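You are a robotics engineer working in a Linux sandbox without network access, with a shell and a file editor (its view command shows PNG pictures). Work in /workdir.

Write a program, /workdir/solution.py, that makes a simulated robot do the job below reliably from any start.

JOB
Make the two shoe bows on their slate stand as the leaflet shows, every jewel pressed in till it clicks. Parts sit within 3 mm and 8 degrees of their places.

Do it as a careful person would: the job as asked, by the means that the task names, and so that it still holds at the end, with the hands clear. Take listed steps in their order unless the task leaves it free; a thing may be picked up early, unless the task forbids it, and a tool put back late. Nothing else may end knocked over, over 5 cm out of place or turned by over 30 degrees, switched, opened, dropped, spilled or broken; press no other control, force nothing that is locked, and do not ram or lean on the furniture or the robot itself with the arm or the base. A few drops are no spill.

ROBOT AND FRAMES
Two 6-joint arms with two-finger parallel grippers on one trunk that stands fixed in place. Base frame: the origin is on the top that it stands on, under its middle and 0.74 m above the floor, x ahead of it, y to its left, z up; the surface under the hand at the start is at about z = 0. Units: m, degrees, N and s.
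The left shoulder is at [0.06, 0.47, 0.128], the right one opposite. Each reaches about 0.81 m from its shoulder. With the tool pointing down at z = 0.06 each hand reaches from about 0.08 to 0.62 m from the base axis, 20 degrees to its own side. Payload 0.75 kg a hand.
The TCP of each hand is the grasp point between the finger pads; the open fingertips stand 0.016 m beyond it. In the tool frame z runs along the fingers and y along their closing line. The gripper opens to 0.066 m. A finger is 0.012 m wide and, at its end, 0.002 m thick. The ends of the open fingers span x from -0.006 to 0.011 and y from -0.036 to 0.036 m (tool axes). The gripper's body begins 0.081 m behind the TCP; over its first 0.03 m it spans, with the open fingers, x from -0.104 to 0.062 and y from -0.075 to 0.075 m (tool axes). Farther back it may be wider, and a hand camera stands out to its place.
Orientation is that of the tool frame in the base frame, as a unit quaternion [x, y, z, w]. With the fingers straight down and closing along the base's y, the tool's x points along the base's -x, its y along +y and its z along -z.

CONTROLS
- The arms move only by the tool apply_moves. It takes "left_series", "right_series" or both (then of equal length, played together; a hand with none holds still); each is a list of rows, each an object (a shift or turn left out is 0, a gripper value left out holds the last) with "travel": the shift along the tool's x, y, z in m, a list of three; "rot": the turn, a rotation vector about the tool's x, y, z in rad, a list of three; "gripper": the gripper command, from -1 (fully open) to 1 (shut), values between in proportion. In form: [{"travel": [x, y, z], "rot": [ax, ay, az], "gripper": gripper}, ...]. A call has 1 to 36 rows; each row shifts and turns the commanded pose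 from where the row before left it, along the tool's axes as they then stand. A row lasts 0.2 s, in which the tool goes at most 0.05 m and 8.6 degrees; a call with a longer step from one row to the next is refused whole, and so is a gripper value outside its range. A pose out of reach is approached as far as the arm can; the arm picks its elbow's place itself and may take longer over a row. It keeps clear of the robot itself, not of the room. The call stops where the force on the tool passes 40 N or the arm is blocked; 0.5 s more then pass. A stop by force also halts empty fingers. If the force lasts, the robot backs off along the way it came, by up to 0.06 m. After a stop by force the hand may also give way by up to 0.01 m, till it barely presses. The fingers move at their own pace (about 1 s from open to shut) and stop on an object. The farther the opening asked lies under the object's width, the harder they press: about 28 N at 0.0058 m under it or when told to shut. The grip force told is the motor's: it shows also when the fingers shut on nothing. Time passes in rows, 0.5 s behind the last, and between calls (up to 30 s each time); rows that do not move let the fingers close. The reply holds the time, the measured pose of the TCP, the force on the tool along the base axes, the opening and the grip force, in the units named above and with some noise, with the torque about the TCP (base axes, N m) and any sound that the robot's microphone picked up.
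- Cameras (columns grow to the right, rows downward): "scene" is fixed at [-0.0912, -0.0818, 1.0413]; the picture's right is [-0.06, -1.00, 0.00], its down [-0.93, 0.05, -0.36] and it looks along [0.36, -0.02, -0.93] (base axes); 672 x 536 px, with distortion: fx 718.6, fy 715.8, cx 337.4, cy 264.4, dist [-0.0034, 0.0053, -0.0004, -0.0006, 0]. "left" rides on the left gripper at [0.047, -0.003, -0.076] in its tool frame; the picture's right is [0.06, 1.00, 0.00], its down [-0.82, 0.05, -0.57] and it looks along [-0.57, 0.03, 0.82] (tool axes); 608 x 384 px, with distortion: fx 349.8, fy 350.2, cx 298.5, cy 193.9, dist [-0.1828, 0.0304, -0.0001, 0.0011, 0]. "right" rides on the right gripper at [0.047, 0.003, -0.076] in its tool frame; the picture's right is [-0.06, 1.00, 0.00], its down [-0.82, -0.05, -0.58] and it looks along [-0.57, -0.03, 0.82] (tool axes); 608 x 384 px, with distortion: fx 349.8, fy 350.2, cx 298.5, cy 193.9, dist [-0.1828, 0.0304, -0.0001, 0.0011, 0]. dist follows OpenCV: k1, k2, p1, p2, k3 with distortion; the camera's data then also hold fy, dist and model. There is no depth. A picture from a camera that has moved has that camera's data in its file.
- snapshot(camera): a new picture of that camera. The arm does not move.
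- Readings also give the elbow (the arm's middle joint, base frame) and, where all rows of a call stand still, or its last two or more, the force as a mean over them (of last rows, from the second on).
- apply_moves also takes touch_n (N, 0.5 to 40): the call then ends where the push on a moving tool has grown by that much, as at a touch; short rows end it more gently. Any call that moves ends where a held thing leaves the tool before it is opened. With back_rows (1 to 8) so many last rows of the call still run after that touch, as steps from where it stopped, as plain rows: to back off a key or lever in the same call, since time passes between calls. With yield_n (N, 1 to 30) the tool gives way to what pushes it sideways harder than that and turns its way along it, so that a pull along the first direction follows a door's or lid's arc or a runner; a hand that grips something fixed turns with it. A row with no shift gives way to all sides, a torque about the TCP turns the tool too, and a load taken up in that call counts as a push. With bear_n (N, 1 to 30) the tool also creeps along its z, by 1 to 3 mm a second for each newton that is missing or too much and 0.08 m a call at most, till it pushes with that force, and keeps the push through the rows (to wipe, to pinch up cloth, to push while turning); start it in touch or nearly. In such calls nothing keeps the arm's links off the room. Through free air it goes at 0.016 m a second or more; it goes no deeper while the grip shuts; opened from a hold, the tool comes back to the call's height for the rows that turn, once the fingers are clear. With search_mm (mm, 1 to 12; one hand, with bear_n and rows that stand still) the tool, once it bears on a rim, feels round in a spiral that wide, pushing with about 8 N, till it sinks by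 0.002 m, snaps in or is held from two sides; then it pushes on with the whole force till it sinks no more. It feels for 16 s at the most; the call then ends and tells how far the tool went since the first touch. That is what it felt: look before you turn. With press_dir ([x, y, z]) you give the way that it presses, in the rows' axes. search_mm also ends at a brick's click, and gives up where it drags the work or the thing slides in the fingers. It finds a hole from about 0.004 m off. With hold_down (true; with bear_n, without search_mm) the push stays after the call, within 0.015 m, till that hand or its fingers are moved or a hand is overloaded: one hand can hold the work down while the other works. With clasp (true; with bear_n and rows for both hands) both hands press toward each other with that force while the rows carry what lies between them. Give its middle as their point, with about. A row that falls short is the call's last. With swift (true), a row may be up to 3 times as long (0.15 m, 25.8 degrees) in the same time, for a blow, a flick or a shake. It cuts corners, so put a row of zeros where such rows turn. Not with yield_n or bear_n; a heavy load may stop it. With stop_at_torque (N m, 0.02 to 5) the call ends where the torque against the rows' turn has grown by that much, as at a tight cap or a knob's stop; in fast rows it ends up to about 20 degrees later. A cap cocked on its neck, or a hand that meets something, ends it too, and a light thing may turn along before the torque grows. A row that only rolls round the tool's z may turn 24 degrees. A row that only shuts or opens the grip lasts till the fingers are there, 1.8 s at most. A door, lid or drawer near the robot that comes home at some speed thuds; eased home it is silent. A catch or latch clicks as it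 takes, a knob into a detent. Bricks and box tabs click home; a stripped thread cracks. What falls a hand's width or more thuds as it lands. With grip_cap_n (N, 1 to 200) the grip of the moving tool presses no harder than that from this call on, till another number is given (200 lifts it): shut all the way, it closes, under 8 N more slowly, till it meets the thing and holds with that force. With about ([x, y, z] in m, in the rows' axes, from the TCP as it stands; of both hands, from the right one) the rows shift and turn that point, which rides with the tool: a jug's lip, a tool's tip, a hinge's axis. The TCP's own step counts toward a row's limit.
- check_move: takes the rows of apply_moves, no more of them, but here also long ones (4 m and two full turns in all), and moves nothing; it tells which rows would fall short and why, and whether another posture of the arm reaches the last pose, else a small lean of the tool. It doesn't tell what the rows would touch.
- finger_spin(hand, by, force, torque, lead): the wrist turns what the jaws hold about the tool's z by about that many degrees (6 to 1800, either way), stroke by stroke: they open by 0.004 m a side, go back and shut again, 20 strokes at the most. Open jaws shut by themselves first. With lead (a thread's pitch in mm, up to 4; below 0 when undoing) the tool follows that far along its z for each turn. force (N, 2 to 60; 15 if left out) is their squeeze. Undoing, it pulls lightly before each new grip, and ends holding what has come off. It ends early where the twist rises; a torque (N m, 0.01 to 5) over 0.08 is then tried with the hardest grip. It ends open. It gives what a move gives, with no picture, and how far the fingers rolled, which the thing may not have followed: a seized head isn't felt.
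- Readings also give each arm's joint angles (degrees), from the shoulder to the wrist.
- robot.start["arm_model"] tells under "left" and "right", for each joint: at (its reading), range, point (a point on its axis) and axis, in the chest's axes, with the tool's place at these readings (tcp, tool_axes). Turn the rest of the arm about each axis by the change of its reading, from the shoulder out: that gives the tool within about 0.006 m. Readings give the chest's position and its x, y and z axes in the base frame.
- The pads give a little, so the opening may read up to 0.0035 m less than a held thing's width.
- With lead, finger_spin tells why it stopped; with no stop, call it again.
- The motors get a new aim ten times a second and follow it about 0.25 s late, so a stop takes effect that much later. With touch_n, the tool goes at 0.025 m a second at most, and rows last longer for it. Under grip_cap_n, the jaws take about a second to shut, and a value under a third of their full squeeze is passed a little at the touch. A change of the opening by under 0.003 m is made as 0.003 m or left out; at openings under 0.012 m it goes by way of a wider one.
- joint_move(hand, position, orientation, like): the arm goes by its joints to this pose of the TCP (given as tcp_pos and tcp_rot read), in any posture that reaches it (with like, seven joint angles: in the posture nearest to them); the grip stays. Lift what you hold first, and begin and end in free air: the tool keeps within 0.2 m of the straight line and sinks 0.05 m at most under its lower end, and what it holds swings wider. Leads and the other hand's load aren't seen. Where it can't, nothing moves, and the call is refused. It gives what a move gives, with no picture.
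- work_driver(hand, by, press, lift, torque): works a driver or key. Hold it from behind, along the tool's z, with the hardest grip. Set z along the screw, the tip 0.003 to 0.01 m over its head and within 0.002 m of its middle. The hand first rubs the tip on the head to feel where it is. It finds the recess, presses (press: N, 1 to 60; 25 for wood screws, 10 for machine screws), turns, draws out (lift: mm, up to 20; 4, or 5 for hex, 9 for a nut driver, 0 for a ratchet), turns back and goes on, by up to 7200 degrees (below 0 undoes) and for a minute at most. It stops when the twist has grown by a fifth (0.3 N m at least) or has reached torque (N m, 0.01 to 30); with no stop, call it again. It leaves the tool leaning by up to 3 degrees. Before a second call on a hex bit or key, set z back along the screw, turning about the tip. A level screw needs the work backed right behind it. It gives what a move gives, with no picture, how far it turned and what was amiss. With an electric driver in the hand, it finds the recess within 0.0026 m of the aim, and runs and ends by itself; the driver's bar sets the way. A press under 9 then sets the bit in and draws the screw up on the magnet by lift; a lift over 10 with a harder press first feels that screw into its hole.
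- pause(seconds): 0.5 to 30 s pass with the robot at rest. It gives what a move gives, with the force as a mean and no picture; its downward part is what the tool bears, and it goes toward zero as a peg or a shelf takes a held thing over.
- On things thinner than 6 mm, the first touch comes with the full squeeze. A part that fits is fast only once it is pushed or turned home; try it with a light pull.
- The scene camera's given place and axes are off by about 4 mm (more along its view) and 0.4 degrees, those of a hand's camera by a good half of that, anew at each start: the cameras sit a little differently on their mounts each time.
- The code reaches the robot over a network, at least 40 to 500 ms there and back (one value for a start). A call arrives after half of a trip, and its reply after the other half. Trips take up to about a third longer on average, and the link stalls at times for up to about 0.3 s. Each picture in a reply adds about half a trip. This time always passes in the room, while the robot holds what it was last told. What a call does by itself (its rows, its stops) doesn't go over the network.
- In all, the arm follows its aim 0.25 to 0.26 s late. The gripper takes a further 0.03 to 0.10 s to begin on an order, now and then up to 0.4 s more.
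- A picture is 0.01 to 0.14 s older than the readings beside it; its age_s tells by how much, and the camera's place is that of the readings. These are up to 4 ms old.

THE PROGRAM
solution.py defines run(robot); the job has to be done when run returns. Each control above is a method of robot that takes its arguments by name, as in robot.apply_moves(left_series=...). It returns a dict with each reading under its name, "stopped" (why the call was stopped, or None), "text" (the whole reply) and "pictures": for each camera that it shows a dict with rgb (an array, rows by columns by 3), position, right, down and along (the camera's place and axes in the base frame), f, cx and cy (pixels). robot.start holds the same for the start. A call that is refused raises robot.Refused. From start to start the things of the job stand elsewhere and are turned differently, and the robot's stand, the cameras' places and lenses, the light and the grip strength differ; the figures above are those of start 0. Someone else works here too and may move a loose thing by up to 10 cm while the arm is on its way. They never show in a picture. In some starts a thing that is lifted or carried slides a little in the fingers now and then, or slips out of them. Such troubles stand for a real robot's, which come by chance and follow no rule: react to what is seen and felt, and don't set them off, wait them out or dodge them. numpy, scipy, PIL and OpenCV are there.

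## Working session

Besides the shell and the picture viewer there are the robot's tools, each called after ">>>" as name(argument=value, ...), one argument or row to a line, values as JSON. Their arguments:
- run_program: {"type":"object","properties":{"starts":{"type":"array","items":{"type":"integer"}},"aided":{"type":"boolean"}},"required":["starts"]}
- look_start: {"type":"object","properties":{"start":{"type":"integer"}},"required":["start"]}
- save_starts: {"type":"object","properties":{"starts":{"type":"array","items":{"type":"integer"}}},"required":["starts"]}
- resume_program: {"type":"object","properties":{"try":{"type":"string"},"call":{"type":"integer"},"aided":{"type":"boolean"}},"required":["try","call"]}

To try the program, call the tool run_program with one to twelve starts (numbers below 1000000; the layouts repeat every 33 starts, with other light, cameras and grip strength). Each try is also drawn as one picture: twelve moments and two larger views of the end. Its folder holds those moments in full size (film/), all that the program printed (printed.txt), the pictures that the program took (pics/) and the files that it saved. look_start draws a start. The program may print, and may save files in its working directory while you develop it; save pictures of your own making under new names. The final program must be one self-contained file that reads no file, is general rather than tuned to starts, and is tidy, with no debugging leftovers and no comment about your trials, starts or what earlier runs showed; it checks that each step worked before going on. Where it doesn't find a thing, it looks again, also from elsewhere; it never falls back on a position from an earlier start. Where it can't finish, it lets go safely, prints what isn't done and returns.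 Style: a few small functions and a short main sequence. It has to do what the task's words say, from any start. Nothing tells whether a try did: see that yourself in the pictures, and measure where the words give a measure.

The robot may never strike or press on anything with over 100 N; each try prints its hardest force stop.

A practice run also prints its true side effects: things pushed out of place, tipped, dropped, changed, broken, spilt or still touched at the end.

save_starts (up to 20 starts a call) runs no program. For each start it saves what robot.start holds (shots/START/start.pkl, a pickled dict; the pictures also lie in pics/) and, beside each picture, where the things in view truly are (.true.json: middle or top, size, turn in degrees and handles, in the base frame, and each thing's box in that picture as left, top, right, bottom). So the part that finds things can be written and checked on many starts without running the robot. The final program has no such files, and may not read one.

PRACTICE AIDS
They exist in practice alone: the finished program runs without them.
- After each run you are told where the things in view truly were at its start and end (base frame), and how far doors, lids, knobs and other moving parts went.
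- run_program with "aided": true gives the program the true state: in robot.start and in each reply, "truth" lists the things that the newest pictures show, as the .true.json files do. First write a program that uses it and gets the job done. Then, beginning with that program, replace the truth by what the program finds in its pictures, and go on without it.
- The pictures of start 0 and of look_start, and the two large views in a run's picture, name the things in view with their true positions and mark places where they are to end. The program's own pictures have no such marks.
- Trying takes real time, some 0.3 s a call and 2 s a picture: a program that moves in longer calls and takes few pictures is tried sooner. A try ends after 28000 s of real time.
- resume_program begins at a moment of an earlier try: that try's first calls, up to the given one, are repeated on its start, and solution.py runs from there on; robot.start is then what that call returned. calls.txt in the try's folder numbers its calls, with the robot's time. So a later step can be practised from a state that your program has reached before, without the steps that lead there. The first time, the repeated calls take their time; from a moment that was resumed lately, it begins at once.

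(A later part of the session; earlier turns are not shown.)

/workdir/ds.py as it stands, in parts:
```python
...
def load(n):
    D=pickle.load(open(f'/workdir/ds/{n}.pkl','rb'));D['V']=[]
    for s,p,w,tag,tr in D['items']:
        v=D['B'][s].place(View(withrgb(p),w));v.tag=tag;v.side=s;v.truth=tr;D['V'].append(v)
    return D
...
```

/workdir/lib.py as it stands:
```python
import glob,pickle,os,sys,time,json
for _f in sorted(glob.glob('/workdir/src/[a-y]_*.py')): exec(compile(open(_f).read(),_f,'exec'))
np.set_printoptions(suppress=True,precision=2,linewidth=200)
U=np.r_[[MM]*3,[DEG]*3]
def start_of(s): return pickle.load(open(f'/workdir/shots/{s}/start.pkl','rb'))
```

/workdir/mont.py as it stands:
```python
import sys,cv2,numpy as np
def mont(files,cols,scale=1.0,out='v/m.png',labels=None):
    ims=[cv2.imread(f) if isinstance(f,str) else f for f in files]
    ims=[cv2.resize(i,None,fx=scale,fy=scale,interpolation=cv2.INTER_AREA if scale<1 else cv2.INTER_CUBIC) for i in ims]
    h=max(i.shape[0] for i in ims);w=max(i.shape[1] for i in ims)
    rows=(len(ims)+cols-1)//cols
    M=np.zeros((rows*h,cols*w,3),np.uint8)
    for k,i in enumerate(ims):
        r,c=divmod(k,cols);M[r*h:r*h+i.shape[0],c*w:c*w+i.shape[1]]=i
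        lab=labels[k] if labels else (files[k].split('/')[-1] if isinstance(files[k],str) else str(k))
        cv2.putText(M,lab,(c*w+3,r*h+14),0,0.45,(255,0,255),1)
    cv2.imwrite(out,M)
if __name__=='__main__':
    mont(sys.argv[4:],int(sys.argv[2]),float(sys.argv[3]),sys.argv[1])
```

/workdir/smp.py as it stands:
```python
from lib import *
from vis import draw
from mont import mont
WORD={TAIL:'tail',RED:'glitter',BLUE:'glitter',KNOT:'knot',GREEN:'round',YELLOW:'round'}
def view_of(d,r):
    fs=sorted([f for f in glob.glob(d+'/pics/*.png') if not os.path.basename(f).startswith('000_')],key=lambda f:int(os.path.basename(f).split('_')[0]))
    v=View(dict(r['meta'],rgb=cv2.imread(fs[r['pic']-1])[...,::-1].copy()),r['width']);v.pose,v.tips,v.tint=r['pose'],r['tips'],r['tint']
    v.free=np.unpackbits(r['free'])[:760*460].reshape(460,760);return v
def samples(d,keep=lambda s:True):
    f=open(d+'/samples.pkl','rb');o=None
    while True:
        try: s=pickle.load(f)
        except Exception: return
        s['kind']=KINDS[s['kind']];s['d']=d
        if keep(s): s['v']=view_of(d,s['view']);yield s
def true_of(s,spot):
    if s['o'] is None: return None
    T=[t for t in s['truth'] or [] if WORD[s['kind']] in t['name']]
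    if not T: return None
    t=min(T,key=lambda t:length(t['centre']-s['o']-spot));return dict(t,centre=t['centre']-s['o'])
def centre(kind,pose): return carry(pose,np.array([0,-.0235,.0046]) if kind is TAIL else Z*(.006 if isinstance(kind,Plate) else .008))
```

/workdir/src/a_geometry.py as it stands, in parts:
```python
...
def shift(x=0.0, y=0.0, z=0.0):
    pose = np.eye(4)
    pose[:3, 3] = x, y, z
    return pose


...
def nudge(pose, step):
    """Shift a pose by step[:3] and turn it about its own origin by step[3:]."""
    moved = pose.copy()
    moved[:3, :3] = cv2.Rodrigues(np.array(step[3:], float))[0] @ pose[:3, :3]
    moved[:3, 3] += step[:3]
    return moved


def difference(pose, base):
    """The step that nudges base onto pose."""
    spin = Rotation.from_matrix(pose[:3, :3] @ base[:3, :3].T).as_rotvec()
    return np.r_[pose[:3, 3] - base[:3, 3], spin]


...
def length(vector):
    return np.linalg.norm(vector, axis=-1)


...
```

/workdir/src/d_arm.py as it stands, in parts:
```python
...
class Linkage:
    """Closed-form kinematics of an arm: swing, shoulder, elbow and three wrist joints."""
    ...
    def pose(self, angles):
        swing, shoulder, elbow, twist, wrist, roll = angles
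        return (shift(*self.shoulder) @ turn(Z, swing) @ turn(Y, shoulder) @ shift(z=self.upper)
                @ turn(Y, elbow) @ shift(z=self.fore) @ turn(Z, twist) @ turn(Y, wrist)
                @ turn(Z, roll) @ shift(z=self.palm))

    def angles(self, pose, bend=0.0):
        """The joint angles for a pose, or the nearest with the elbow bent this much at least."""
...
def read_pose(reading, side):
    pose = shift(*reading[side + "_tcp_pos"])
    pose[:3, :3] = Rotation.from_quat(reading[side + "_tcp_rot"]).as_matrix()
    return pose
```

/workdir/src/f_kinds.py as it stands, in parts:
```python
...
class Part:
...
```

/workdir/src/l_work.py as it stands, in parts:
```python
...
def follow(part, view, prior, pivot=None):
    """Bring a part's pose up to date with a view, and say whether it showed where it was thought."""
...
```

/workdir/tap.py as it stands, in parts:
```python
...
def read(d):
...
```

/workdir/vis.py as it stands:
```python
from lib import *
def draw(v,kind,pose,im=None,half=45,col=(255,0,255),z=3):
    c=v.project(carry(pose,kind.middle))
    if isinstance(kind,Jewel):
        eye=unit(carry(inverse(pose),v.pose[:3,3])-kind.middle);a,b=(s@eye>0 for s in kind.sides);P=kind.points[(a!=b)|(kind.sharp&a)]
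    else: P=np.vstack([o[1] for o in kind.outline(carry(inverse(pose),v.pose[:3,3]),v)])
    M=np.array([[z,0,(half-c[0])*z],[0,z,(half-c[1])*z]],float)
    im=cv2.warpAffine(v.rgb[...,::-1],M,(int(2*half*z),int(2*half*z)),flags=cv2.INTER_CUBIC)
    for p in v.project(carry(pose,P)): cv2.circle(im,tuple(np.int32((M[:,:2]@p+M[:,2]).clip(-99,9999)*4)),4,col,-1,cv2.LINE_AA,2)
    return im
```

```bash
cd /workdir; for s in 0 1 5 9; do echo == $s; grep -E "lag|TROUBLE|CRASH|END|DONE|STOCK|Error" runs/017_start$s/log.txt | cut -c1-170; done
```

```text
== 0
 42 STOCK 3s missing [] 
 43 lag [-1.52 -0.18 -5.64  0.45  0.38  0.14]
 44 lag [-1.31 -1.37 -5.92  0.33  0.38 -0.08]
 45 rejoined lag [ 1.5  -1.4   8.3  -0.67 -0.7  -0.13]
 46 lag [-0.32 -2.04  3.86 -0.67 -0.29 -0.13]
 47 lag [-0.02 -2.05  3.68 -0.66 -0.42 -0.23]
 69 DONE tail T[-6 83 27] y-90 t0
 96 DONE tail T[ -5 -83  27] y-90 t0
103 TROUBLE the right arm stopped in row 10 (right hand): the held thing left the tool; the commanded pose is now the measured one
142 STOCK 2s missing [] 
179 DONE blue bow T[ 19 -82  37] y90 t0
219 DONE red bow T[19 84 37] y-90 t0
244 DONE knot jewel T[ 18 -83  48] y-90 t0
270 TROUBLE the knot jewel does not show in the fingers
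318 STOCK 1s missing [] 
350 DONE knot jewel T[18 83 48] y90 t0
379 DONE green jewel T[  18 -109   48] y-148 t0
409 TROUBLE the green jewel does not show in the fingers
459 STOCK 1s missing [] 
493 TROUBLE the green jewel does not show in the fingers
493 CRASH Traceback (most recent call last):
493 END real 1177s cpu 34s
== 1
 42 STOCK 3s missing [] 
 43 lag [-1.7  -1.01 -3.04 -0.08  0.47 -0.41]
 44 lag [-0.59 -0.83 -2.54 -0.1   0.3  -0.24]
 45 rejoined lag [ 1.9  -2.1   7.2  -0.82 -0.68 -0.01]
 46 lag [ 0.37 -1.75  4.43 -0.53 -0.39  0.15]
 47 lag [-0.59 -3.19  2.67 -0.39 -0.29 -0.14]
 95 DONE tail T[-6 82 27] y-90 t0
124 DONE tail T[ -5 -83  27] y-90 t0
177 DONE red bow T[19 84 37] y-90 t0
186 TROUBLE the fingers did not close squarely on the blue bow
225 STOCK 2s missing [] 
234 TROUBLE the fingers did not close squarely on the blue bow
273 STOCK 2s missing [] 
282 TROUBLE the fingers did not close squarely on the blue bow
321 STOCK 2s missing [] 
331 TROUBLE the fingers did not close squarely on the blue bow
331 CRASH Traceback (most recent call last):
331 END real 847s cpu 20s
== 5
 48 STOCK 14s missing [] 
 49 lag [-2.52 -0.2  -4.08 -0.04  0.52 -0.1 ]
 50 lag [-2.42  0.28 -4.1  -0.15  0.39 -0.03]
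 51 rejoined lag [ 1.2  -2.9   9.1  -0.99 -0.45  0.  ]
 52 lag [-0.21 -2.15  4.64 -0.46 -0.25 -0.17]
 53 lag [-0.19 -1.7   4.46 -0.84 -0.18 -0.11]
 74 DONE tail T[-5 83 27] y-90 t0
117 DONE tail T[ -5 -82  27] y-90 t0
143 DONE red bow T[19 83 37] y-90 t0
185 DONE blue bow T[ 19 -83  37] y90 t0
215 DONE knot jewel T[ 18 -83  48] y90 t0
247 DONE knot jewel T[18 83 48] y-90 t0
274 TROUBLE the green jewel does not show in the fingers
325 STOCK 1s missing [] 
355 DONE green jewel T[  18 -110   48] y-100 t0
366 TROUBLE the place of the green jewel does not show where it was
417 STOCK 1s missing [] 
455 DONE green jewel T[ 19 108  48] y127 t0
486 TROUBLE the green jewel does not show in the fingers
537 STOCK 1s missing [] 
567 TROUBLE the green jewel does not show in the fingers
567 CRASH Traceback (most recent call last):
567 END real 1369s cpu 45s
== 9
 42 STOCK 3s missing [] 
 43 lag [-2.32 -0.34 -3.75 -0.42  0.52 -0.19]
 44 lag [-2.01 -1.22 -4.66 -0.21  0.57  0.03]
 45 rejoined lag [ 2.7  -2.3   7.8  -0.66 -0.81 -0.16]
 46 lag [ 0.03 -0.81  1.83 -0.43 -0.41  0.21]
 47 lag [ 0.2  -0.99  2.11 -0.3  -0.36 -0.04]
110 DONE tail T[-6 83 27] y-90 t0
133 DONE tail T[ -5 -83  27] y-90 t0
135 TROUBLE the red bow is no longer where it was seen
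174 STOCK 2s missing [] 
195 DONE blue bow T[ 18 -84  37] y-90 t0
206 TROUBLE the fingers did not close squarely on the red bow
245 STOCK 2s missing [] 
301 DONE red bow T[17 82 37] y90 t0
323 DONE knot jewel T[18 83 48] y90 t0
349 DONE knot jewel T[ 18 -83  48] y-90 t0
374 DONE green jewel T[  16 -110   48] y-123 t0
398 DONE green jewel T[ 17 -58  48] y172 t0
440 DONE green jewel T[16 55 48] y172 t0
470 DONE green jewel T[ 17 108  48] y-148 t0
491 TROUBLE the yellow jewel does not show in the fingers
539 STOCK 1s missing [] 
578 DONE yellow jewel T[  16 -135   48] y-177 t0
615 DONE yellow jewel T[ 17 -35  48] y148 t0
648 DONE yellow jewel T[23 32 48] y-110 t0
682 DONE yellow jewel T[ 13 131  48] y41 t0
683 END real 1576s cpu 36s
```

View /workdir/runs/017_start9/film.png

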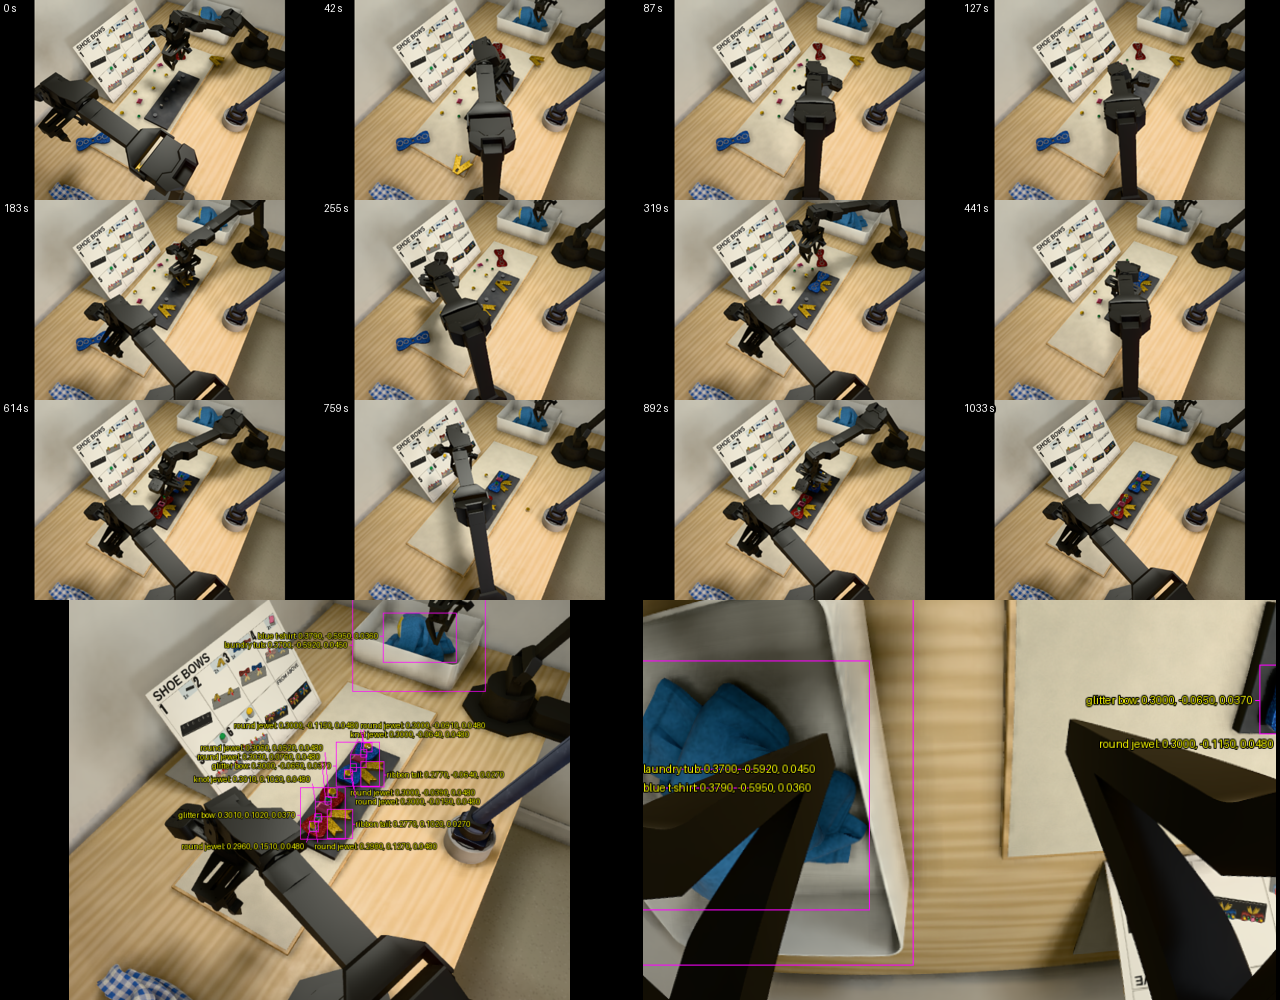

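```bash
cd /workdir; cat > lg.sh <<'E'
#!/bin/bash
# lg.sh dir from to
awk -v a=$2 -v b=$3 '$1+0>=a && $1+0<=b && $1 ~ /^[0-9]+$/' $1/log.txt | sed 's/  */ /g' | grep -v ' pic ' | cut -c1-150
E
chmod +x lg.sh; ./lg.sh runs/017_start0 219 272; ./lg.sh runs/017_start0 350 410
```

```text
219 follow red bow True sh0.68/154 d [ 1.1 0.67 1.01 -0.17 0.09 0.33] [18.9 83.8 32.2 y-89.7 t0.2] T[19 84 37] y-90 t0
219 DONE red bow T[19 84 37] y-90 t0
219 MOVE knot jewel [133.3 -130.5 10.0 y126.0 t0.0] right final [17.5 -83.0 40.0 y90.0 t0.0] lean 0 -> 0 grip [-0. 0. 6.5] 0.1s
220 swoop [-1.05 2.37 0.46 0.57 0.02 -0.08] el80
221 follow knot jewel True sc1.60 d [-0.33 -0.17 0. 0. 0. 0. ] [133.0 -130.7 10.0 y126.0 t0.0] T[ 133 -131 18] y-54 t0
222 grip 44.0 -> 43.8 [ 132.71 -128.99 41.24] F [ 0.1 -0.5 1.2]
223 swoop [ 0.16 -0.83 -0.05 -0. 0.18 0.24] el80
224 sink 13.9 [ 134.02 -130.91 17.71] F [0.8 1.6 2.2] snaps 0
225 grip 0.0 -> 26.9 [ 134.45 -131.97 16.9 ] F [1.7 0.2 9. ]
225 picked; tips in part [-1.91 0. 6.9 ]
226 swoop [ 1.9 -1.05 -0.22 -0.14 -0.45 0.05] el91
227 follow knot jewel True sc1.02 d [-0.17 0.33 0. 0. 0. 0. ] [20.5 -84.0 62.0 y90.1 t0.4] T[ 20 -85 70] y-90 t1
227 place [17.9 -82.5 40.1 y-90.0 t0.0] sh1.00/62 MISS [ 2.58 -1.51 21.9 ]
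228 swoop [-0.27 0.43 0.2 -0.05 0.26 -0.26] el91
229 follow knot jewel True sc1.07 d [0. 0. 0. 0. 0. 0.] [18.3 -82.4 50.3 y89.8 t0.4] T[ 19 -83 58] y-90 t0
229 place [17.5 -82.4 40.0 y-90.0 t0.0] sh1.00/46 MISS [ 0.74 0.01 10.23]
230 swoop [-0.13 -0.75 -0.57 -0.07 -0.07 0.27] el92
231 swoop [-0.32 0.25 -0.33 0.26 -0.08 -0.22] el92
232 follow knot jewel True sc1.09 d [0. 0. 0. 0. 0. 0.] [18.2 -82.2 49.9 y89.9 t0.3] T[ 18 -83 58] y-90 t0
232 place [17.7 -82.4 39.9 y-90.0 t0.0] sh1.00/47 MISS [ 0.57 0.15 10.02]
233 sink 9.0 [ 17.43 -84.46 48.79] F [0.9 0.2 1.2] snaps 0
234 sink 1.0 [ 17.64 -84.27 48.39] F [-0.2 0. 7. ] snaps 0
235 sink 1.5 [ 17.77 -84.17 48.29] F [-1.1 -1.2 9.9] snaps 0
236 sink 1.5 [ 17.87 -84.27 48.19] F [-2.2 -1.3 13.3] snaps 0
237 sink 1.5 [ 18. -84.13 48.11] F [-4.5 -3.9 16.6] snaps 0
238 sink 1.5 [ 18. -84.05 48. ] F [-3.1 -3.6 17.5] snaps 0
239 sink 1.5 [ 17.57 -84.54 47.29] F [-5.6 -5.4 20. ] snaps 1
240 sink -10.5 [ 17.57 -84.44 47.29] F [ 0.5 2.3 -1.3] snaps 1
240 press True
240 snap_in True
241 grip 44.0 -> 43.8 [ 17.51 -86.3 47.22] F [-0.2 -1.7 0.5]
243 grip 66.0 -> 65.9 [ 15.58 -88.19 75.03] F [ 0.4 1.3 -2.3]
244 follow knot jewel True sc1.60 d [0.83 0.5 0. 0. 0. 0. ] [18.5 -81.9 39.9 y-90.0 t0.0] T[ 18 -83 48] y-90 t0
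244 DONE knot jewel T[ 18 -83 48] y-90 t0
244 MOVE knot jewel [185.5 166.0 10.0 y6.0 t0.0] left final [17.5 83.0 40.0 y-90.0 t0.0] lean 0 -> 0 grip [-0. 0. 6.5] 0.1s
246 swoop [-0.99 -0.71 -0.53 -0.22 0.55 0.23] el35
247 follow knot jewel True sc1.62 d [ 0.17 -0.17 0. 0. 0. 0. ] [185.7 165.8 10.0 y6.0 t0.0] T[185 166 18] y-174 t0
248 grip 44.0 -> 44.2 [184.42 165.53 39.79] F [-0.7 0.1 1.4]
249 swoop [-0.44 0.1 -2.08 0.02 0. -0.19] el37
250 swoop [ 0.74 -0.18 2.5 0.25 -0.23 0.01] el35
251 swoop [-0.25 0.86 -1.57 0.24 0.11 0.18] el36
252 sink 12.4 [185.58 166.33 20.06] F [1.2 0.4 1.3] snaps 0
253 sink 2.4 [185.63 165.93 16.83] F [ 0.9 -0.8 1.6] snaps 0
254 grip 0.0 -> 27.5 [184.69 165.6 14.02] F [ 1.7 -2.2 4.1]
254 picked; tips in part [-1. 0. 4.02]
255 swoop [ 0.3 -0.3 2.09 -0.35 -0.08 0.26] el50
256 swoop [ 0.26 0.43 -0.27 -0.26 -0.15 -0.1 ] el50
257 follow knot jewel True sc0.87 d [0. 0.67 0. 0. 0. 0. ] [19.3 83.9 61.9 y-90.1 t0.4] T[19 83 67] y90 t0
257 place [17.8 82.6 39.7 y-90.0 t0.0] sh1.00/60 MISS [ 1.55 1.24 22.16]
258 swoop [-0.26 -0.13 -0.06 0.2 -0.15 -0.19] el51
259 follow knot jewel True sc0.86 d [0. 0. 0. 0. 0. 0.] [19.2 82.2 50.1 y-90.2 t0.1] T[19 81 55] y90 t1
259 place [17.7 82.6 40.2 y-90.0 t0.0] sh1.00/46 MISS [ 1.42 -0.44 9.95]
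260 swoop [ 0.3 0.14 -0.25 0.06 0.34 0.2 ] el51
261 follow knot jewel True sc0.89 d [0. 0.17 0. 0. 0. 0. ] [19.5 82.9 49.9 y-89.8 t0.4] T[20 82 55] y90 t1
261 place [17.7 82.6 39.9 y-90.0 t0.0] sh1.00/47 MISS [ 1.83 0.22 10.01]
262 swoop [-0.82 -0.42 0.42 -0.12 0.03 -0.14] el51
263 swoop [ 1.68 0.7 0.44 -0.1 0.03 0.11] el51
264 swoop [-0.58 -0.97 -0.43 0.12 -0.06 -0.29] el51
265 swoop [-0.11 0.29 -0.17 -0.1 0.03 -0.23] el51
266 follow knot jewel True sc0.88 d [ 0. -0.17 0. 0. 0. 0. ] [19.1 82.3 49.8 y-90.2 t0.3] T[19 81 55] y90 t0
266 place [17.7 82.6 39.9 y-90.0 t0.0] sh1.00/47 MISS [ 1.37 -0.35 9.89]
267 swoop [ 0.32 0.45 -0.45 0.04 0.02 0.25] el51
268 follow knot jewel True sc0.90 d [0. 0.17 0. 0. 0. 0. ] [19.7 82.9 49.6 y-89.7 t0.2] T[20 82 55] y90 t0
268 place [17.8 82.7 39.9 y-90.0 t0.0] sh1.00/47 MISS [1.91 0.28 9.65]
269 sink 8.7 [18.14 83.14 52.31] F [-1.3 4. 15.3] snaps 0
270 place [17.8 82.7 39.7 y-90.0 t0.0] sh1.00/47 MISS [1.91 0.26 9.83]
270 follow knot jewel False sc-0.42 d [0. 0. 0. 0. 0. 0.] [19.8 82.6 40.9 y-89.8 t0.3] T[20 82 54] y90 t0
270 TROUBLE the knot jewel does not show in the fingers
272 swoop [ 0.78 -0.38 1.62 -0.14 -0.19 0.07] el80
350 follow knot jewel True sc1.17 d [1.5 0.33 0. 0. 0. 0. ] [19.0 83.9 40.0 y-90.0 t0.0] T[18 83 48] y90 t0
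350 DONE knot jewel T[18 83 48] y90 t0
350 MOVE green jewel [178.7 -123.7 10.0 y0.0 t0.0] right final [19.1 -108.3 40.3 y90.2 t0.0] lean 0 -> 0 grip [-0. 0. 6.5] 0.5s
351 swoop [-0.48 1.28 -0.74 0.55 0.08 0.13] el67
352 follow green jewel True sc1.71 d [-0.67 0.33 0. 0. 0. 0. ] [178.0 -123.3 10.0 y135.0 t0.0] T[ 178 -124 18] y-104 t0
353 grip 30.0 -> 30.1 [ 178.27 -123.05 39.53] F [-0.4 -1.8 1.7]
354 swoop [ 0.43 1.21 0.15 -0.02 0.48 -0.03] el67
355 swoop [ 0.21 -0.16 -0.08 0.2 -0.12 -0.42] el68
356 sink 13.9 [ 178.44 -123.51 17.88] F [0.5 1.5 1.2] snaps 2
357 grip 0.0 -> 12.5 [ 178.73 -124.28 16.85] F [-0.2 -0.4 3.8]
357 picked; tips in part [-1.18 0. 6.85]
358 swoop [ 0.26 -1.2 0.23 0. -0.44 0.07] el96
359 follow green jewel True sc1.25 d [0.33 0.33 0. 0. 0. 0. ] [20.5 -109.5 59.7 y90.4 t0.3] T[ 20 -110 67] y-149 t0
359 follow blue bow True sh0.73/127 d [ 0.13 0.06 1.59 -0.46 0. -0.15] [19.1 -82.2 32.6 y-89.9 t0.5] T[ 19 -82 37] y90 t0
359 place [19.1 -108.1 41.8 y-89.9 t0.0] MISS [ 1.36 -1.37 17.88]
360 swoop [ 0.24 -0.05 0.73 -0.08 -0.05 0.26] el96
361 follow green jewel True sc1.27 d [0. 0.33 0. 0. 0. 0. ] [20.4 -107.9 49.6 y90.4 t0.1] T[ 20 -109 57] y-149 t0
361 follow blue bow True sh0.78/129 d [ 0.09 -0.18 1.46 -0.75 0.02 -0.08] [19.2 -82.4 32.5 y-90.0 t0.8] T[ 19 -82 37] y90 t0
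361 place [19.2 -108.2 41.8 y-90.0 t0.0] MISS [1.18 0.34 7.78]
362 swoop [ 0.15 -0.23 -0.2 -0.24 -0.04 -0.06] el96
363 follow green jewel True sc1.27 d [ 0. -0.17 0. 0. 0. 0. ] [20.1 -108.9 48.6 y90.1 t0.2] T[ 20 -110 56] y-149 t0
363 follow blue bow True sh0.73/118 d [-0.24 -0.18 1.26 -0.65 -0.07 -0.05] [18.9 -82.5 32.3 y-90.0 t0.7] T[ 19 -82 37] y90 t0
363 place [18.9 -108.4 41.6 y-90.0 t0.0] MISS [ 1.17 -0.46 7.02]
364 swoop [-0.12 -0.43 -0.73 -0. -0.13 -0.1 ] el97
365 follow green jewel True sc1.29 d [0. 0. 0. 0. 0. 0.] [19.4 -109.1 48.0 y89.9 t0.1] T[ 19 -110 56] y-149 t0
365 follow blue bow True sh0.76/120 d [ 0.02 0.03 1.39 -0.8 -0.29 -0.06] [19.0 -82.5 32.4 y-90.1 t0.8] T[ 19 -82 37] y90 t0
365 place [18.9 -108.4 41.8 y-90.1 t0.0] MISS [ 0.51 -0.77 6.26]
366 swoop [-0.5 0.12 -0.23 0. -0.13 0.04] el97
367 follow green jewel True sc1.30 d [0.17 0. 0. 0. 0. 0. ] [19.5 -108.5 48.5 y90.0 t0.1] T[ 19 -109 56] y-149 t0
367 follow blue bow True sh0.76/123 d [ 0.24 -0.06 1.29 -0.76 -0.17 0.06] [19.2 -82.6 32.3 y-90.0 t0.8] T[ 19 -82 37] y90 t0
367 place [19.1 -108.4 41.6 y-90.0 t0.0] MISS [ 0.37 -0.07 6.85]
368 sink 5.8 [ 18.36 -109.73 49.76] F [0.3 0.4 2.4] snaps 2
369 sink 1.5 [ 18.57 -109.63 48.36] F [0.6 0. 3.3] snaps 2
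370 sink 1.5 [ 18.68 -109.63 48.26] F [-1.1 -0.1 7.9] snaps 2
371 sink 1.5 [ 18.91 -109.51 48.17] F [-2. -1.4 10.9] snaps 2
372 sink 1.5 [ 19.01 -109.41 47.96] F [-2.9 -0.7 16.4] snaps 2
373 sink 1.5 [ 19.1 -108.95 47.29] F [-4. -2.9 16.2] snaps 2
374 sink 1.5 [ 18.7 -109.15 46.19] F [-3.7 -3.1 17.1] snaps 3
375 sink -12.0 [ 16.93 -109.73 46.65] F [ 0.5 2.8 -3.3] snaps 3
375 press True
375 snap_in True
376 grip 30.0 -> 29.4 [ 17.07 -111.32 46.7 ] F [ 0. 0.3 -0.6]
378 grip 66.0 -> 65.6 [ 15.04 -113.27 74.32] F [-0.6 -1. -1.9]
379 follow green jewel True sc1.23 d [ 0.33 -2.17 0. 0. 0. 0. ] [19.5 -110.6 41.6 y-90.0 t0.0] T[ 18 -109 48] y-148 t0
379 DONE green jewel T[ 18 -109 48] y-148 t0
379 MOVE green jewel [87.0 -29.2 10.0 y0.0 t0.0] right final [19.2 -56.4 40.9 y90.0 t0.0] lean 0 -> 0 grip [-0. 0. 6.5] 0.5s
380 swoop [ 0.87 0.32 -0.42 -0.02 0.27 -0.26] el69
381 follow green jewel True sc1.59 d [ 0.17 -0.33 0. 0. 0. 0. ] [87.2 -29.5 10.0 y150.0 t0.0] T[ 87 -30 18] y68 t0
382 grip 30.0 -> 29.4 [ 87.66 -29.38 39.86] F [1.4 1.2 1.2]
383 swoop [-0.94 -0.34 0.2 0.08 -0.15 0.41] el71
384 sink 14.2 [ 87. -29.99 18.19] F [ 0.3 -0.1 1.6] snaps 3
385 grip 0.0 -> 12.5 [ 85.99 -31.09 15.31] F [-0.7 -0.5 1.2]
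385 picked; tips in part [0.22 0. 5.31]
386 swoop [ 0.19 -0.54 -0.85 -0.14 0.08 -0.28] el85
387 follow green jewel True sc1.10 d [0. 0.83 0. 0. 0. 0. ] [20.3 -56.0 59.1 y89.8 t0.2] T[ 20 -57 67] y8 t0
387 follow blue bow True sh0.82/45 d [-0.6 -0.42 0.79 0.47 -0.35 -0.64] [18.6 -83.0 31.8 y-90.7 t0.6] T[ 18 -83 37] y89 t0
387 place [18.8 -57.1 41.0 y-90.7 t0.0] MISS [ 1.49 1.03 18.09]
388 swoop [-0.21 0.41 1.19 0.08 -0.02 -0.02] el86
389 follow green jewel True sc1.30 d [-1.5 -5.83 0. 0. 0. 0. ] [17.8 -62.4 49.2 y89.4 t0.2] T[ 19 -57 57] y7 t0
389 follow blue bow True sh0.75/27 d [ 1.19 -0.36 0.8 0.57 -0.04 1.59] [19.8 -83.3 31.8 y-89.1 t0.6] T[ 18 -83 37] y89 t0
389 place [19.4 -57.4 41.1 y-89.1 t0.0] MISS [-1.58 -4.97 8.16]
390 swoop [ 0.33 0.06 0.25 0.01 -0.12 0.1 ] el85
391 follow green jewel True sc0.98 d [-2.5 -3.67 0. 0. 0. 0. ] [18.0 -61.1 48.3 y91.1 t0.1] T[ 22 -53 56] y9 t0
391 follow blue bow True sh0.76/31 d [-0.48 -0.07 1.25 0.56 0.05 -0.48] [19.3 -83.4 32.2 y-89.6 t0.6] T[ 18 -83 37] y89 t0
391 place [19.1 -57.5 41.5 y-89.6 t0.0] MISS [-1.08 -3.62 6.82]
392 swoop [ 0.01 -0.18 -0.56 0.1 0.13 -0.22] el84
393 follow green jewel True sc0.92 d [-1.67 -2.83 0. 0. 0. 0. ] [18.4 -60.7 47.8 y90.4 t0.3] T[ 24 -49 56] y8 t0
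393 follow blue bow True sh0.65/30 d [ 0.12 -0.03 1.08 0.38 0.13 0.14] [19.4 -83.4 32.1 y-89.4 t0.4] T[ 18 -83 37] y89 t0
393 place [19.2 -57.5 41.3 y-89.4 t0.0] MISS [-0.75 -3.17 6.56]
394 swoop [-0.06 -0.03 0.47 -0.15 -0.09 -0.01] el83
395 follow green jewel True sc0.91 d [-1.67 -3.33 0. 0. 0. 0. ] [18.4 -61.0 48.7 y90.6 t0.1] T[ 26 -46 57] y8 t0
395 follow blue bow True sh0.70/33 d [ 0.1 -0.08 1.28 0.43 0.17 0.23] [19.5 -83.5 32.3 y-89.2 t0.5] T[ 18 -83 37] y89 t0
395 place [19.2 -57.6 41.5 y-89.2 t0.0] MISS [-0.83 -3.37 7.25]
396 sink 6.2 [ 24.83 -45.6 48.18] F [-0.3 -0.3 5.1] snaps 3
397 sink 1.5 [ 24.93 -45.5 48.18] F [-1.2 -1.4 8.9] snaps 3
398 sink 1.5 [ 25.06 -45.26 48.1 ] F [-0.9 -1.1 10.8] snaps 3
399 sink 1.5 [ 25.72 -44.92 47.92] F [-1.5 -1.9 13.4] snaps 3
400 sink 1.5 [ 26.05 -44.58 47.94] F [-1.4 -1.7 15.1] snaps 3
401 sink 1.5 [ 26.33 -43.92 47.66] F [-1.9 -0.5 17.5] snaps 3
402 sink 1.5 [ 26.43 -43.72 47.56] F [-1.9 -1.8 16.9] snaps 3
403 sink 1.5 [ 26.66 -43.5 47.27] F [-2.8 -3.7 17.7] snaps 3
404 sink 1.5 [ 27.09 -43.26 46.29] F [-2.8 -2.6 17.8] snaps 3
405 sink 1.5 [ 27.02 -43.13 45.2 ] F [-2.4 -3.4 18. ] snaps 3
406 sink 1.5 [ 27.15 -42.91 44.4 ] F [-2.3 -1.9 19.2] snaps 3
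407 sink 1.5 [ 27.36 -42.61 42.9 ] F [-3.2 -2.1 20.7] snaps 3
408 sink -19.5 [ 22.66 -49.24 43.1 ] F [-1.9 -2.2 -1.3] snaps 3
408 press False
409 follow blue bow True sh0.70/32 d [ 0.51 1.4 0.94 0.48 -0.01 -1.26] [20.0 -82.1 31.9 y-90.5 t0.5] T[ 19 -82 37] y89 t0
409 place [20.2 -56.2 41.2 y-90.5 t0.0] MISS [-1.88 -4.76 7.57]
409 follow green jewel False sc-0.07 d [0. 0. 0. 0. 0. 0.] [16.2 -64.2 42.5 y90.6 t0.9] T[ 23 -50 51] y10 t2
409 TROUBLE the green jewel does not show in the fingers
```

```bash
cd /workdir; cat > sv.py <<'E'
"""sv.py dir n1 n2 ... : draw the follow samples at these call numbers"""
from smp import *
d=sys.argv[1];N=list(map(int,sys.argv[2:]));ims=[];labs=[]
for s in samples(d,lambda s:s['n'] in N and s['tag']=='follow'):
    k=s['kind'];v=s['v'];p=Part(k,s['guess']);r=follow(p,v,*s['args'])
    half=70 if isinstance(k,Jewel) else 210
    v.rgb=np.uint8(255*(v.rgb/255.)**.7*(.6+.4*(v.free[...,None]>0)))
    ims.append(draw(v,k,p.pose,half=half,z=210/half));labs.append('%d %s %s'%(s['n'],k.name,r))
mont(ims,4,1.0,'v/m.png',labs)
E
python3 sv.py runs/017_start0 227 257 359 387 389 393; ./lg.sh runs/017_start1 177 187;  ./lg.sh runs/017_start9 133 136;  ./lg.sh runs/017_start9 195 207
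```

```text
177 follow red bow True sh0.70/160 d [ 0.97 -0.04 1.74 -0.45 0.08 -0.34] [18.3 82.9 32.7 y-90.3 t0.5] T[19 84 37] y-90 t0
177 DONE red bow T[19 84 37] y-90 t0
177 MOVE blue bow [154.7 320.0 10.5 y79.6 t0.7] left final [17.5 -83.0 31.0 y-90.0 t0.0] lean 25 -> 25 grip [-0.42 0. 5.41] 0.1s
179 swoop [ 2.03 -0.36 -0.63 0.1 0.08 0.51] el91
180 follow blue bow True sh0.83/184 d [ 1.47 0.56 0.38 0.04 -0.59 -0.22] [156.2 320.6 10.9 y-100.6 t0.1] T[155 320 16] y-101 t0
181 grip 46.0 -> 45.8 [156.13 319.9 39. ] F [-0.1 0.5 1.6]
182 swoop [-0.59 0.59 0.65 -0.02 0.05 0.16] el93
183 sink 14.6 [155.74 321.59 17.41] F [0.3 0.2 0.8] snaps 0
184 grip 0.0 -> 29.4 [154.33 321.6 15.73] F [-1.7 0.3 1.5]
185 grip 46.0 -> 46.5 [154.33 321.5 15.63] F [-1.8 0.1 0.2]
186 TROUBLE the fingers did not close squarely on the blue bow
187 grip 46.5 -> 46.5 [147.79 322.28 35.73] F [ 0.1 0.2 -2.8]
133 follow tail True sh0.92/109 d [ 1.25 1.17 0.93 0.11 -0.25 0.45] [18.9 -82.2 22.8 y-89.5 t0.3] T[ -5 -83 27] y-90 t0
133 DONE tail T[ -5 -83 27] y-90 t0
133 MOVE red bow [127.9 -303.0 10.4 y125.8 t0.3] right stage [-160.0 57.8 0.0 y120.0 t0.0] lean 0 -> 0 grip [0. 0. 2.5] 0.9s
134 swoop [-0.66 2.43 -1.63 0.75 0.79 0.46] el94
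135 follow red bow False sh0.19/42 d [0. 0. 0. 0. 0. 0.] [127.9 -303.0 10.4 y-54.2 t0.3] T[ 97 -260 16] y-54 t0
135 TROUBLE the red bow is no longer where it was seen
136 grip 66.0 -> 66.0 [ 127.18 -300.84 36.01] F [0.7 0.4 1.2]
195 follow blue bow True sh0.87/201 d [ 0.79 0.03 1.22 0.6 -0.37 0.12] [18.3 -83.0 32.4 y-89.9 t0.7] T[ 18 -84 37] y-90 t0
195 DONE blue bow T[ 18 -84 37] y-90 t0
195 MOVE red bow [97.0 -260.5 10.1 y125.4 t0.1] right stage [-160.0 57.8 0.0 y120.0 t0.0] lean 0 -> 0 grip [0. 0. 2.5] 0.9s
197 swoop [ 0.36 -1.79 1.11 -0.01 -0.44 -0.04] el95
198 follow red bow True sh0.92/197 d [ 0.41 -0.04 0.35 -0.13 -0.09 0.09] [97.4 -260.6 10.4 y-54.5 t0.1] T[ 97 -260 16] y-54 t0
199 grip 46.0 -> 46.1 [ 96.92 -262.46 38.2 ] F [-0.6 0.5 1.9]
200 swoop [ 1.11 0.8 -0.04 -0.23 -0.04 0.05] el95
201 swoop [-1.54 -0.56 -0.15 0.19 0.02 0.06] el96
202 swoop [-0.14 0.2 -0.53 0.08 0.33 -0.05] el95
203 sink 13.5 [ 97.88 -260.91 14.48] F [0.2 1.1 1.3] snaps 0
204 grip 0.0 -> 27.6 [ 98.63 -262.36 13.37] F [-0.4 0. 4.9]
205 grip 46.0 -> 45.6 [ 98.63 -262.36 13.47] F [-1.4 -1. 0.1]
206 TROUBLE the fingers did not close squarely on the red bow
207 grip 45.6 -> 45.6 [ 95.55 -262.5 38.73] F [ 0.5 0.8 -3.3]
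```

View /workdir/v/m.png

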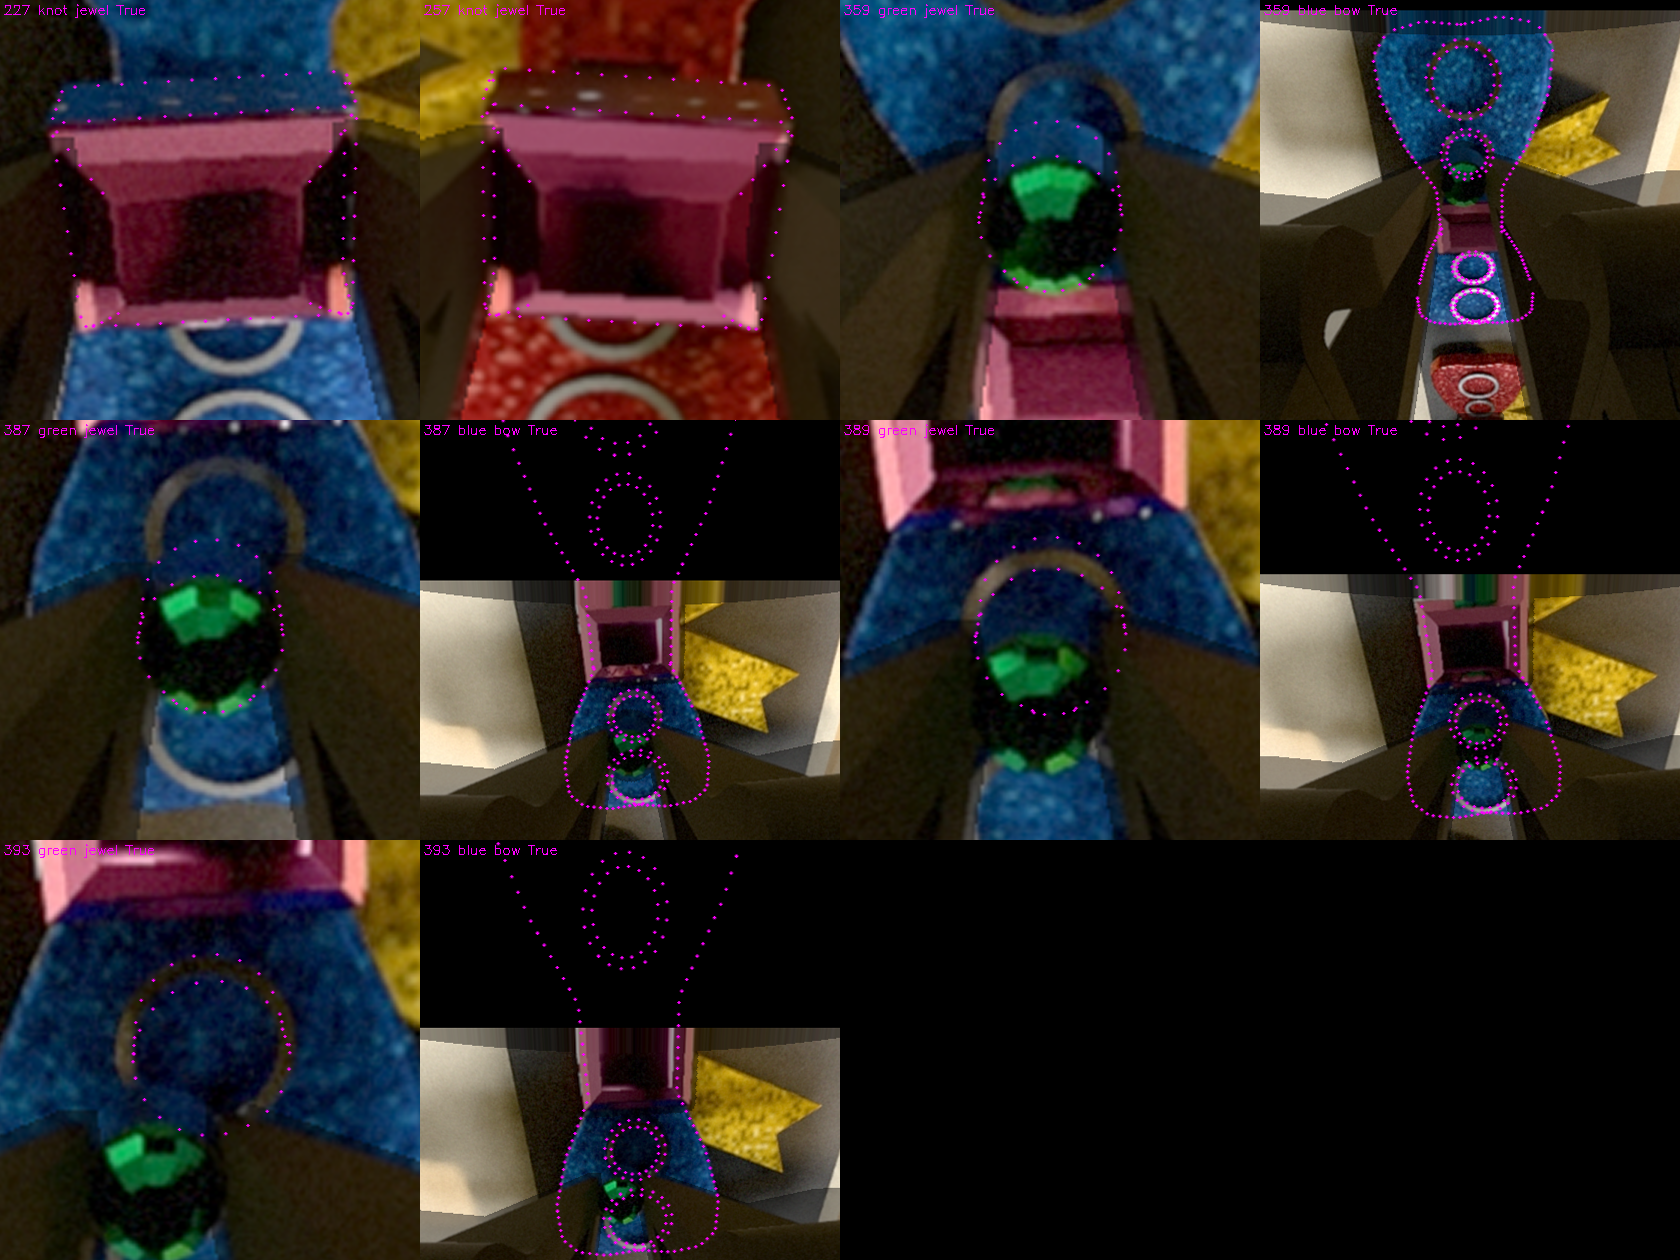

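```bash
cd /workdir; cat > t_k.py <<'E'
from lib import *
from tap import *
def rows(d,side):
    st,L=read(d);lk=Linkage(st['arm_model'][side],st['chest position']);aim=read_pose(st,side)
    for n,(name,kw,r) in enumerate(L,1):
        if name=='joint_move' and kw['hand']==side: aim=read_pose(r,side)
        if name=='apply_moves' and side+'_series' in kw:
            for row in kw[side+'_series']: aim=aim@nudge(np.eye(4),np.r_[row['travel'],row['rot']])
            rp=read_pose(r,side)
            if r['stopped']: aim=rp;continue
            q=lk.angles(rp);J=np.array([difference(lk.pose(q+e*.01),lk.pose(q))*100/DEG for e in np.eye(6)])
            yield n,lk.angles(aim)-q,J@np.r_[r[side+'_ft_force'],r[side+'_wrist_torque']],r[side+'_ft_force'],q
for d in sys.argv[1:]:
    for side in('right','left'):
        R=list(rows(d,side));
        dl=np.array([b[1]-a[1] for a,b in zip(R,R[1:]) if b[0]==a[0]+1 and max(a[3][2],b[3][2])>9 and abs(b[4]-a[4]).max()<1.5]);dt=np.array([b[2]-a[2] for a,b in zip(R,R[1:]) if b[0]==a[0]+1 and max(a[3][2],b[3][2])>9 and abs(b[4]-a[4]).max()<1.5])
        if len(dl)>5: print(d,side,len(dl),'K Nm/deg',-(dl*dt).sum(0)/(dl*dl).sum(0),'r',np.array([np.corrcoef(dl[:,i],dt[:,i])[0,1] for i in range(6)]))
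        lag=np.array([r[1] for r in R]);tau=np.array([r[2] for r in R])
        print('   all',np.array([np.polyfit(lag[:,i],-tau[:,i],1)[0] for i in range(6)]),np.array([np.corrcoef(lag[:,i],tau[:,i])[0,1] for i in range(6)]),'lag sd',lag.std(0))
E
python3 t_k.py runs/017_start*; python3 -c "
import pickle,numpy as np
s=pickle.load(open('shots/0/start.pkl','rb'));print(np.round(s['arm_model']['left']['point'],3),s['arm_model']['left']['tcp'])"
```

```text
runs/017_start0 right 44 K Nm/deg [-0.31  6.97  2.85  0.36  1.22  0.04] r [ 0.04 -0.9  -0.72 -0.25 -0.89 -0.15]
   all [0.1  2.87 1.75 0.03 0.62 0.01] [-0.09 -0.7  -0.71 -0.11 -0.48 -0.16] lag sd [0.21 0.56 0.49 0.38 0.39 0.34]
   all [-0.12  0.85  0.78  0.07  0.3   0.  ] [ 0.06 -0.39 -0.43 -0.22 -0.18 -0.02] lag sd [0.14 0.64 0.58 0.36 0.43 0.27]
   all [0.02 0.48 0.93 0.04 0.28 0.01] [-0.04 -0.21 -0.57 -0.15 -0.24 -0.17] lag sd [0.45 0.55 0.66 0.49 0.48 0.57]
   all [0.13 0.96 0.88 0.03 0.34 0.01] [-0.09 -0.51 -0.56 -0.12 -0.32 -0.12] lag sd [0.18 0.58 0.55 0.53 0.5  0.33]
runs/017_start5 right 42 K Nm/deg [ 0.7   5.48  4.01  0.89  1.13 -0.03] r [-0.09 -0.89 -0.89 -0.31 -0.87  0.08]
   all [0.1  2.02 0.55 0.03 0.38 0.01] [-0.12 -0.63 -0.36 -0.13 -0.36 -0.09] lag sd [0.29 0.55 0.62 0.54 0.42 0.44]
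   all [ 0.3   0.34  1.26  0.08 -0.11 -0.01] [-0.16 -0.19 -0.56 -0.24  0.05  0.07] lag sd [0.19 0.66 0.58 0.43 0.43 0.33]
runs/017_start9 right 44 K Nm/deg [1.43 7.61 3.27 0.22 0.95 0.07] r [-0.18 -0.92 -0.68 -0.17 -0.88 -0.23]
   all [0.08 2.47 1.91 0.01 0.34 0.01] [-0.09 -0.58 -0.67 -0.04 -0.29 -0.09] lag sd [0.26 0.6  0.5  0.38 0.39 0.39]
runs/017_start9 left 29 K Nm/deg [2.11 5.87 2.21 0.95 1.04 0.01] r [-0.47 -0.93 -0.7  -0.54 -0.91 -0.04]
   all [0.35 1.75 0.81 0.1  0.33 0.01] [-0.17 -0.59 -0.46 -0.22 -0.35 -0.14] lag sd [0.14 0.55 0.6  0.36 0.48 0.3 ]
[[ 0.06   0.47  -0.048]
 [ 0.06   0.47   0.   ]
 [ 0.06   0.47   0.   ]
 [ 0.136  0.375  0.281]
 [ 0.261  0.221  0.305]
 [ 0.323  0.143  0.317]
 [ 0.322  0.145  0.212]] [0.3214, 0.1457, 0.117]
```

```bash
cd /workdir; cat > t_k2.py <<'E'
from lib import *
from tap import *
from scipy.optimize import least_squares
D=[]
for d in glob.glob('runs/017_start*'):
  st,L=read(d)
  for side in('right','left'):
    lk=Linkage(st['arm_model'][side],st['chest position']);run=[]
    for name,kw,r in L+[('x',{},{})]:
        rows=kw.get(side+'_series')
        if rows and len(rows)==1 and abs(length(np.array(rows[0]['travel']))-.0015)<2e-4 and 'gripper' not in rows[0]:
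            F=np.array(r[side+'_ft_force'])
            if 6<F[2]<19 and not r.get('heard'): run.append((read_pose(r,side),F))
        else:
            if len(run)>=3:
                run=run[:4];p0,F0=run[0];p1,F1=run[-1];q=lk.angles(p0)
                J=np.array([difference(lk.pose(q+e*.01)@shift(z=.02),lk.pose(q)@shift(z=.02))[:3]*100/DEG for e in np.eye(6)]).T
                dx=-Z*.0015*(len(run)-1)-difference(p1@shift(z=.02),p0@shift(z=.02))[:3]
                D.append((J,dx,F1-F0,q,side))
            run=[]
def pred(k,J,dx): return -np.linalg.solve(J@np.diag(1/np.exp(k)[[0,1,2,3,3,3]])@J.T,dx)
r=least_squares(lambda k:np.r_[np.concatenate([pred(k,J,dx)-F for J,dx,F,*_ in D]),(k-np.log([300,370,170,60]))],np.log([300,370,170,60]),loss='soft_l1')
print(np.exp(r.x))
for J,dx,F,q,s in D: print(s,q.round(),dx/MM,F,pred(r.x,J,dx))
E
python3 t_k2.py
```

```text
[258.84 497.56 125.74  51.71]
right [ 52.  25.  93.  -2.  64. -34.] [-0.23 -0.13 -4.2 ] [-2.  -2.4  7.6] [-1.88 -2.21  7.76]
right [63. 52. 48. -2. 82. 66.] [-0.14 -0.38 -4.2 ] [ 0.5 -0.4  6.9] [-0.88 -1.43  4.38]
right [ 49.  22.  97.  -2.  63. -37.] [-0.42 -0.71 -3.5 ] [-2.9 -2.8  8.3] [-1.55 -1.38  6.47]
right [ 54.  32.  83.  -2.  67. -32.] [-1.06 -0.97 -4.19] [-0.2 -0.3  6.2] [-0.9  -1.36  5.94]
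right [ 54.  32.  83.  -2.  68. -32.] [-0.86 -0.91 -4.4 ] [-2.2 -2.1  4.8] [-1.11 -1.53  6.31]
right [59. 38. 72.  1. 69. 59.] [-0.52 -0.42 -4.3 ] [-1.2  0.2  7. ] [-1.01 -2.06  5.61]
right [ 58.  34.  79.   1.  65. -32.] [-0.53 -1.18 -4.1 ] [-2.8 -3.7  4.4] [-1.05 -1.53  5.42]
right [ 61.  42.  65.   1.  71. -29.] [-0.06 -0.46 -4.1 ] [-2.9 -3.4  4.1] [-1.1  -1.91  5.02]
right [ 65.  59.  36.   5.  75. -26.] [-0.36 -0.61 -4.42] [-1.  -1.   3.5] [-0.66 -1.87  3.73]
right [56. 31. 84.  1. 64. -4.] [-0.38 -0.79 -4.  ] [-0.9 -1.1  7.2] [-1.26 -1.85  5.97]
right [ 64.  55.  43.  -3.  89. -26.] [-0.46 -0.71 -4.08] [-0.5  1.3  5.6] [-0.44 -0.76  4.  ]
left [-52.  27.  90.  -1.  64.   6.] [-0.56  0.43 -3.  ] [ 1.3 -0.3  3.7] [-0.86  1.41  4.93]
left [-53.  27.  91.  -1.  64.  -1.] [-0.47  0.22 -4.2 ] [-2.   0.6  6.8] [-1.44  2.28  7.32]
right [ 58.  34.  78.  -1.  68. -31.] [-0.03 -0.38 -2.6 ] [-1.1  0.   3.7] [-0.89 -1.14  3.73]
right [ 37.  10. 113.  -1.  57. -53.] [-0.84 -0.88 -4.1 ] [-4.5 -4.5  8.7] [-2.67 -1.66  9.66]
right [ 61.  45.  62.  -5.  83. -28.] [-0.43 -0.33 -2.8 ] [1.7 1.  7.7] [-0.41 -0.67  3.27]
right [ 44.  16. 105.  -1.  59. -47.] [-1.16 -0.61 -3.  ] [-2.2 -2.4  5.7] [-0.99 -1.36  5.83]
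```

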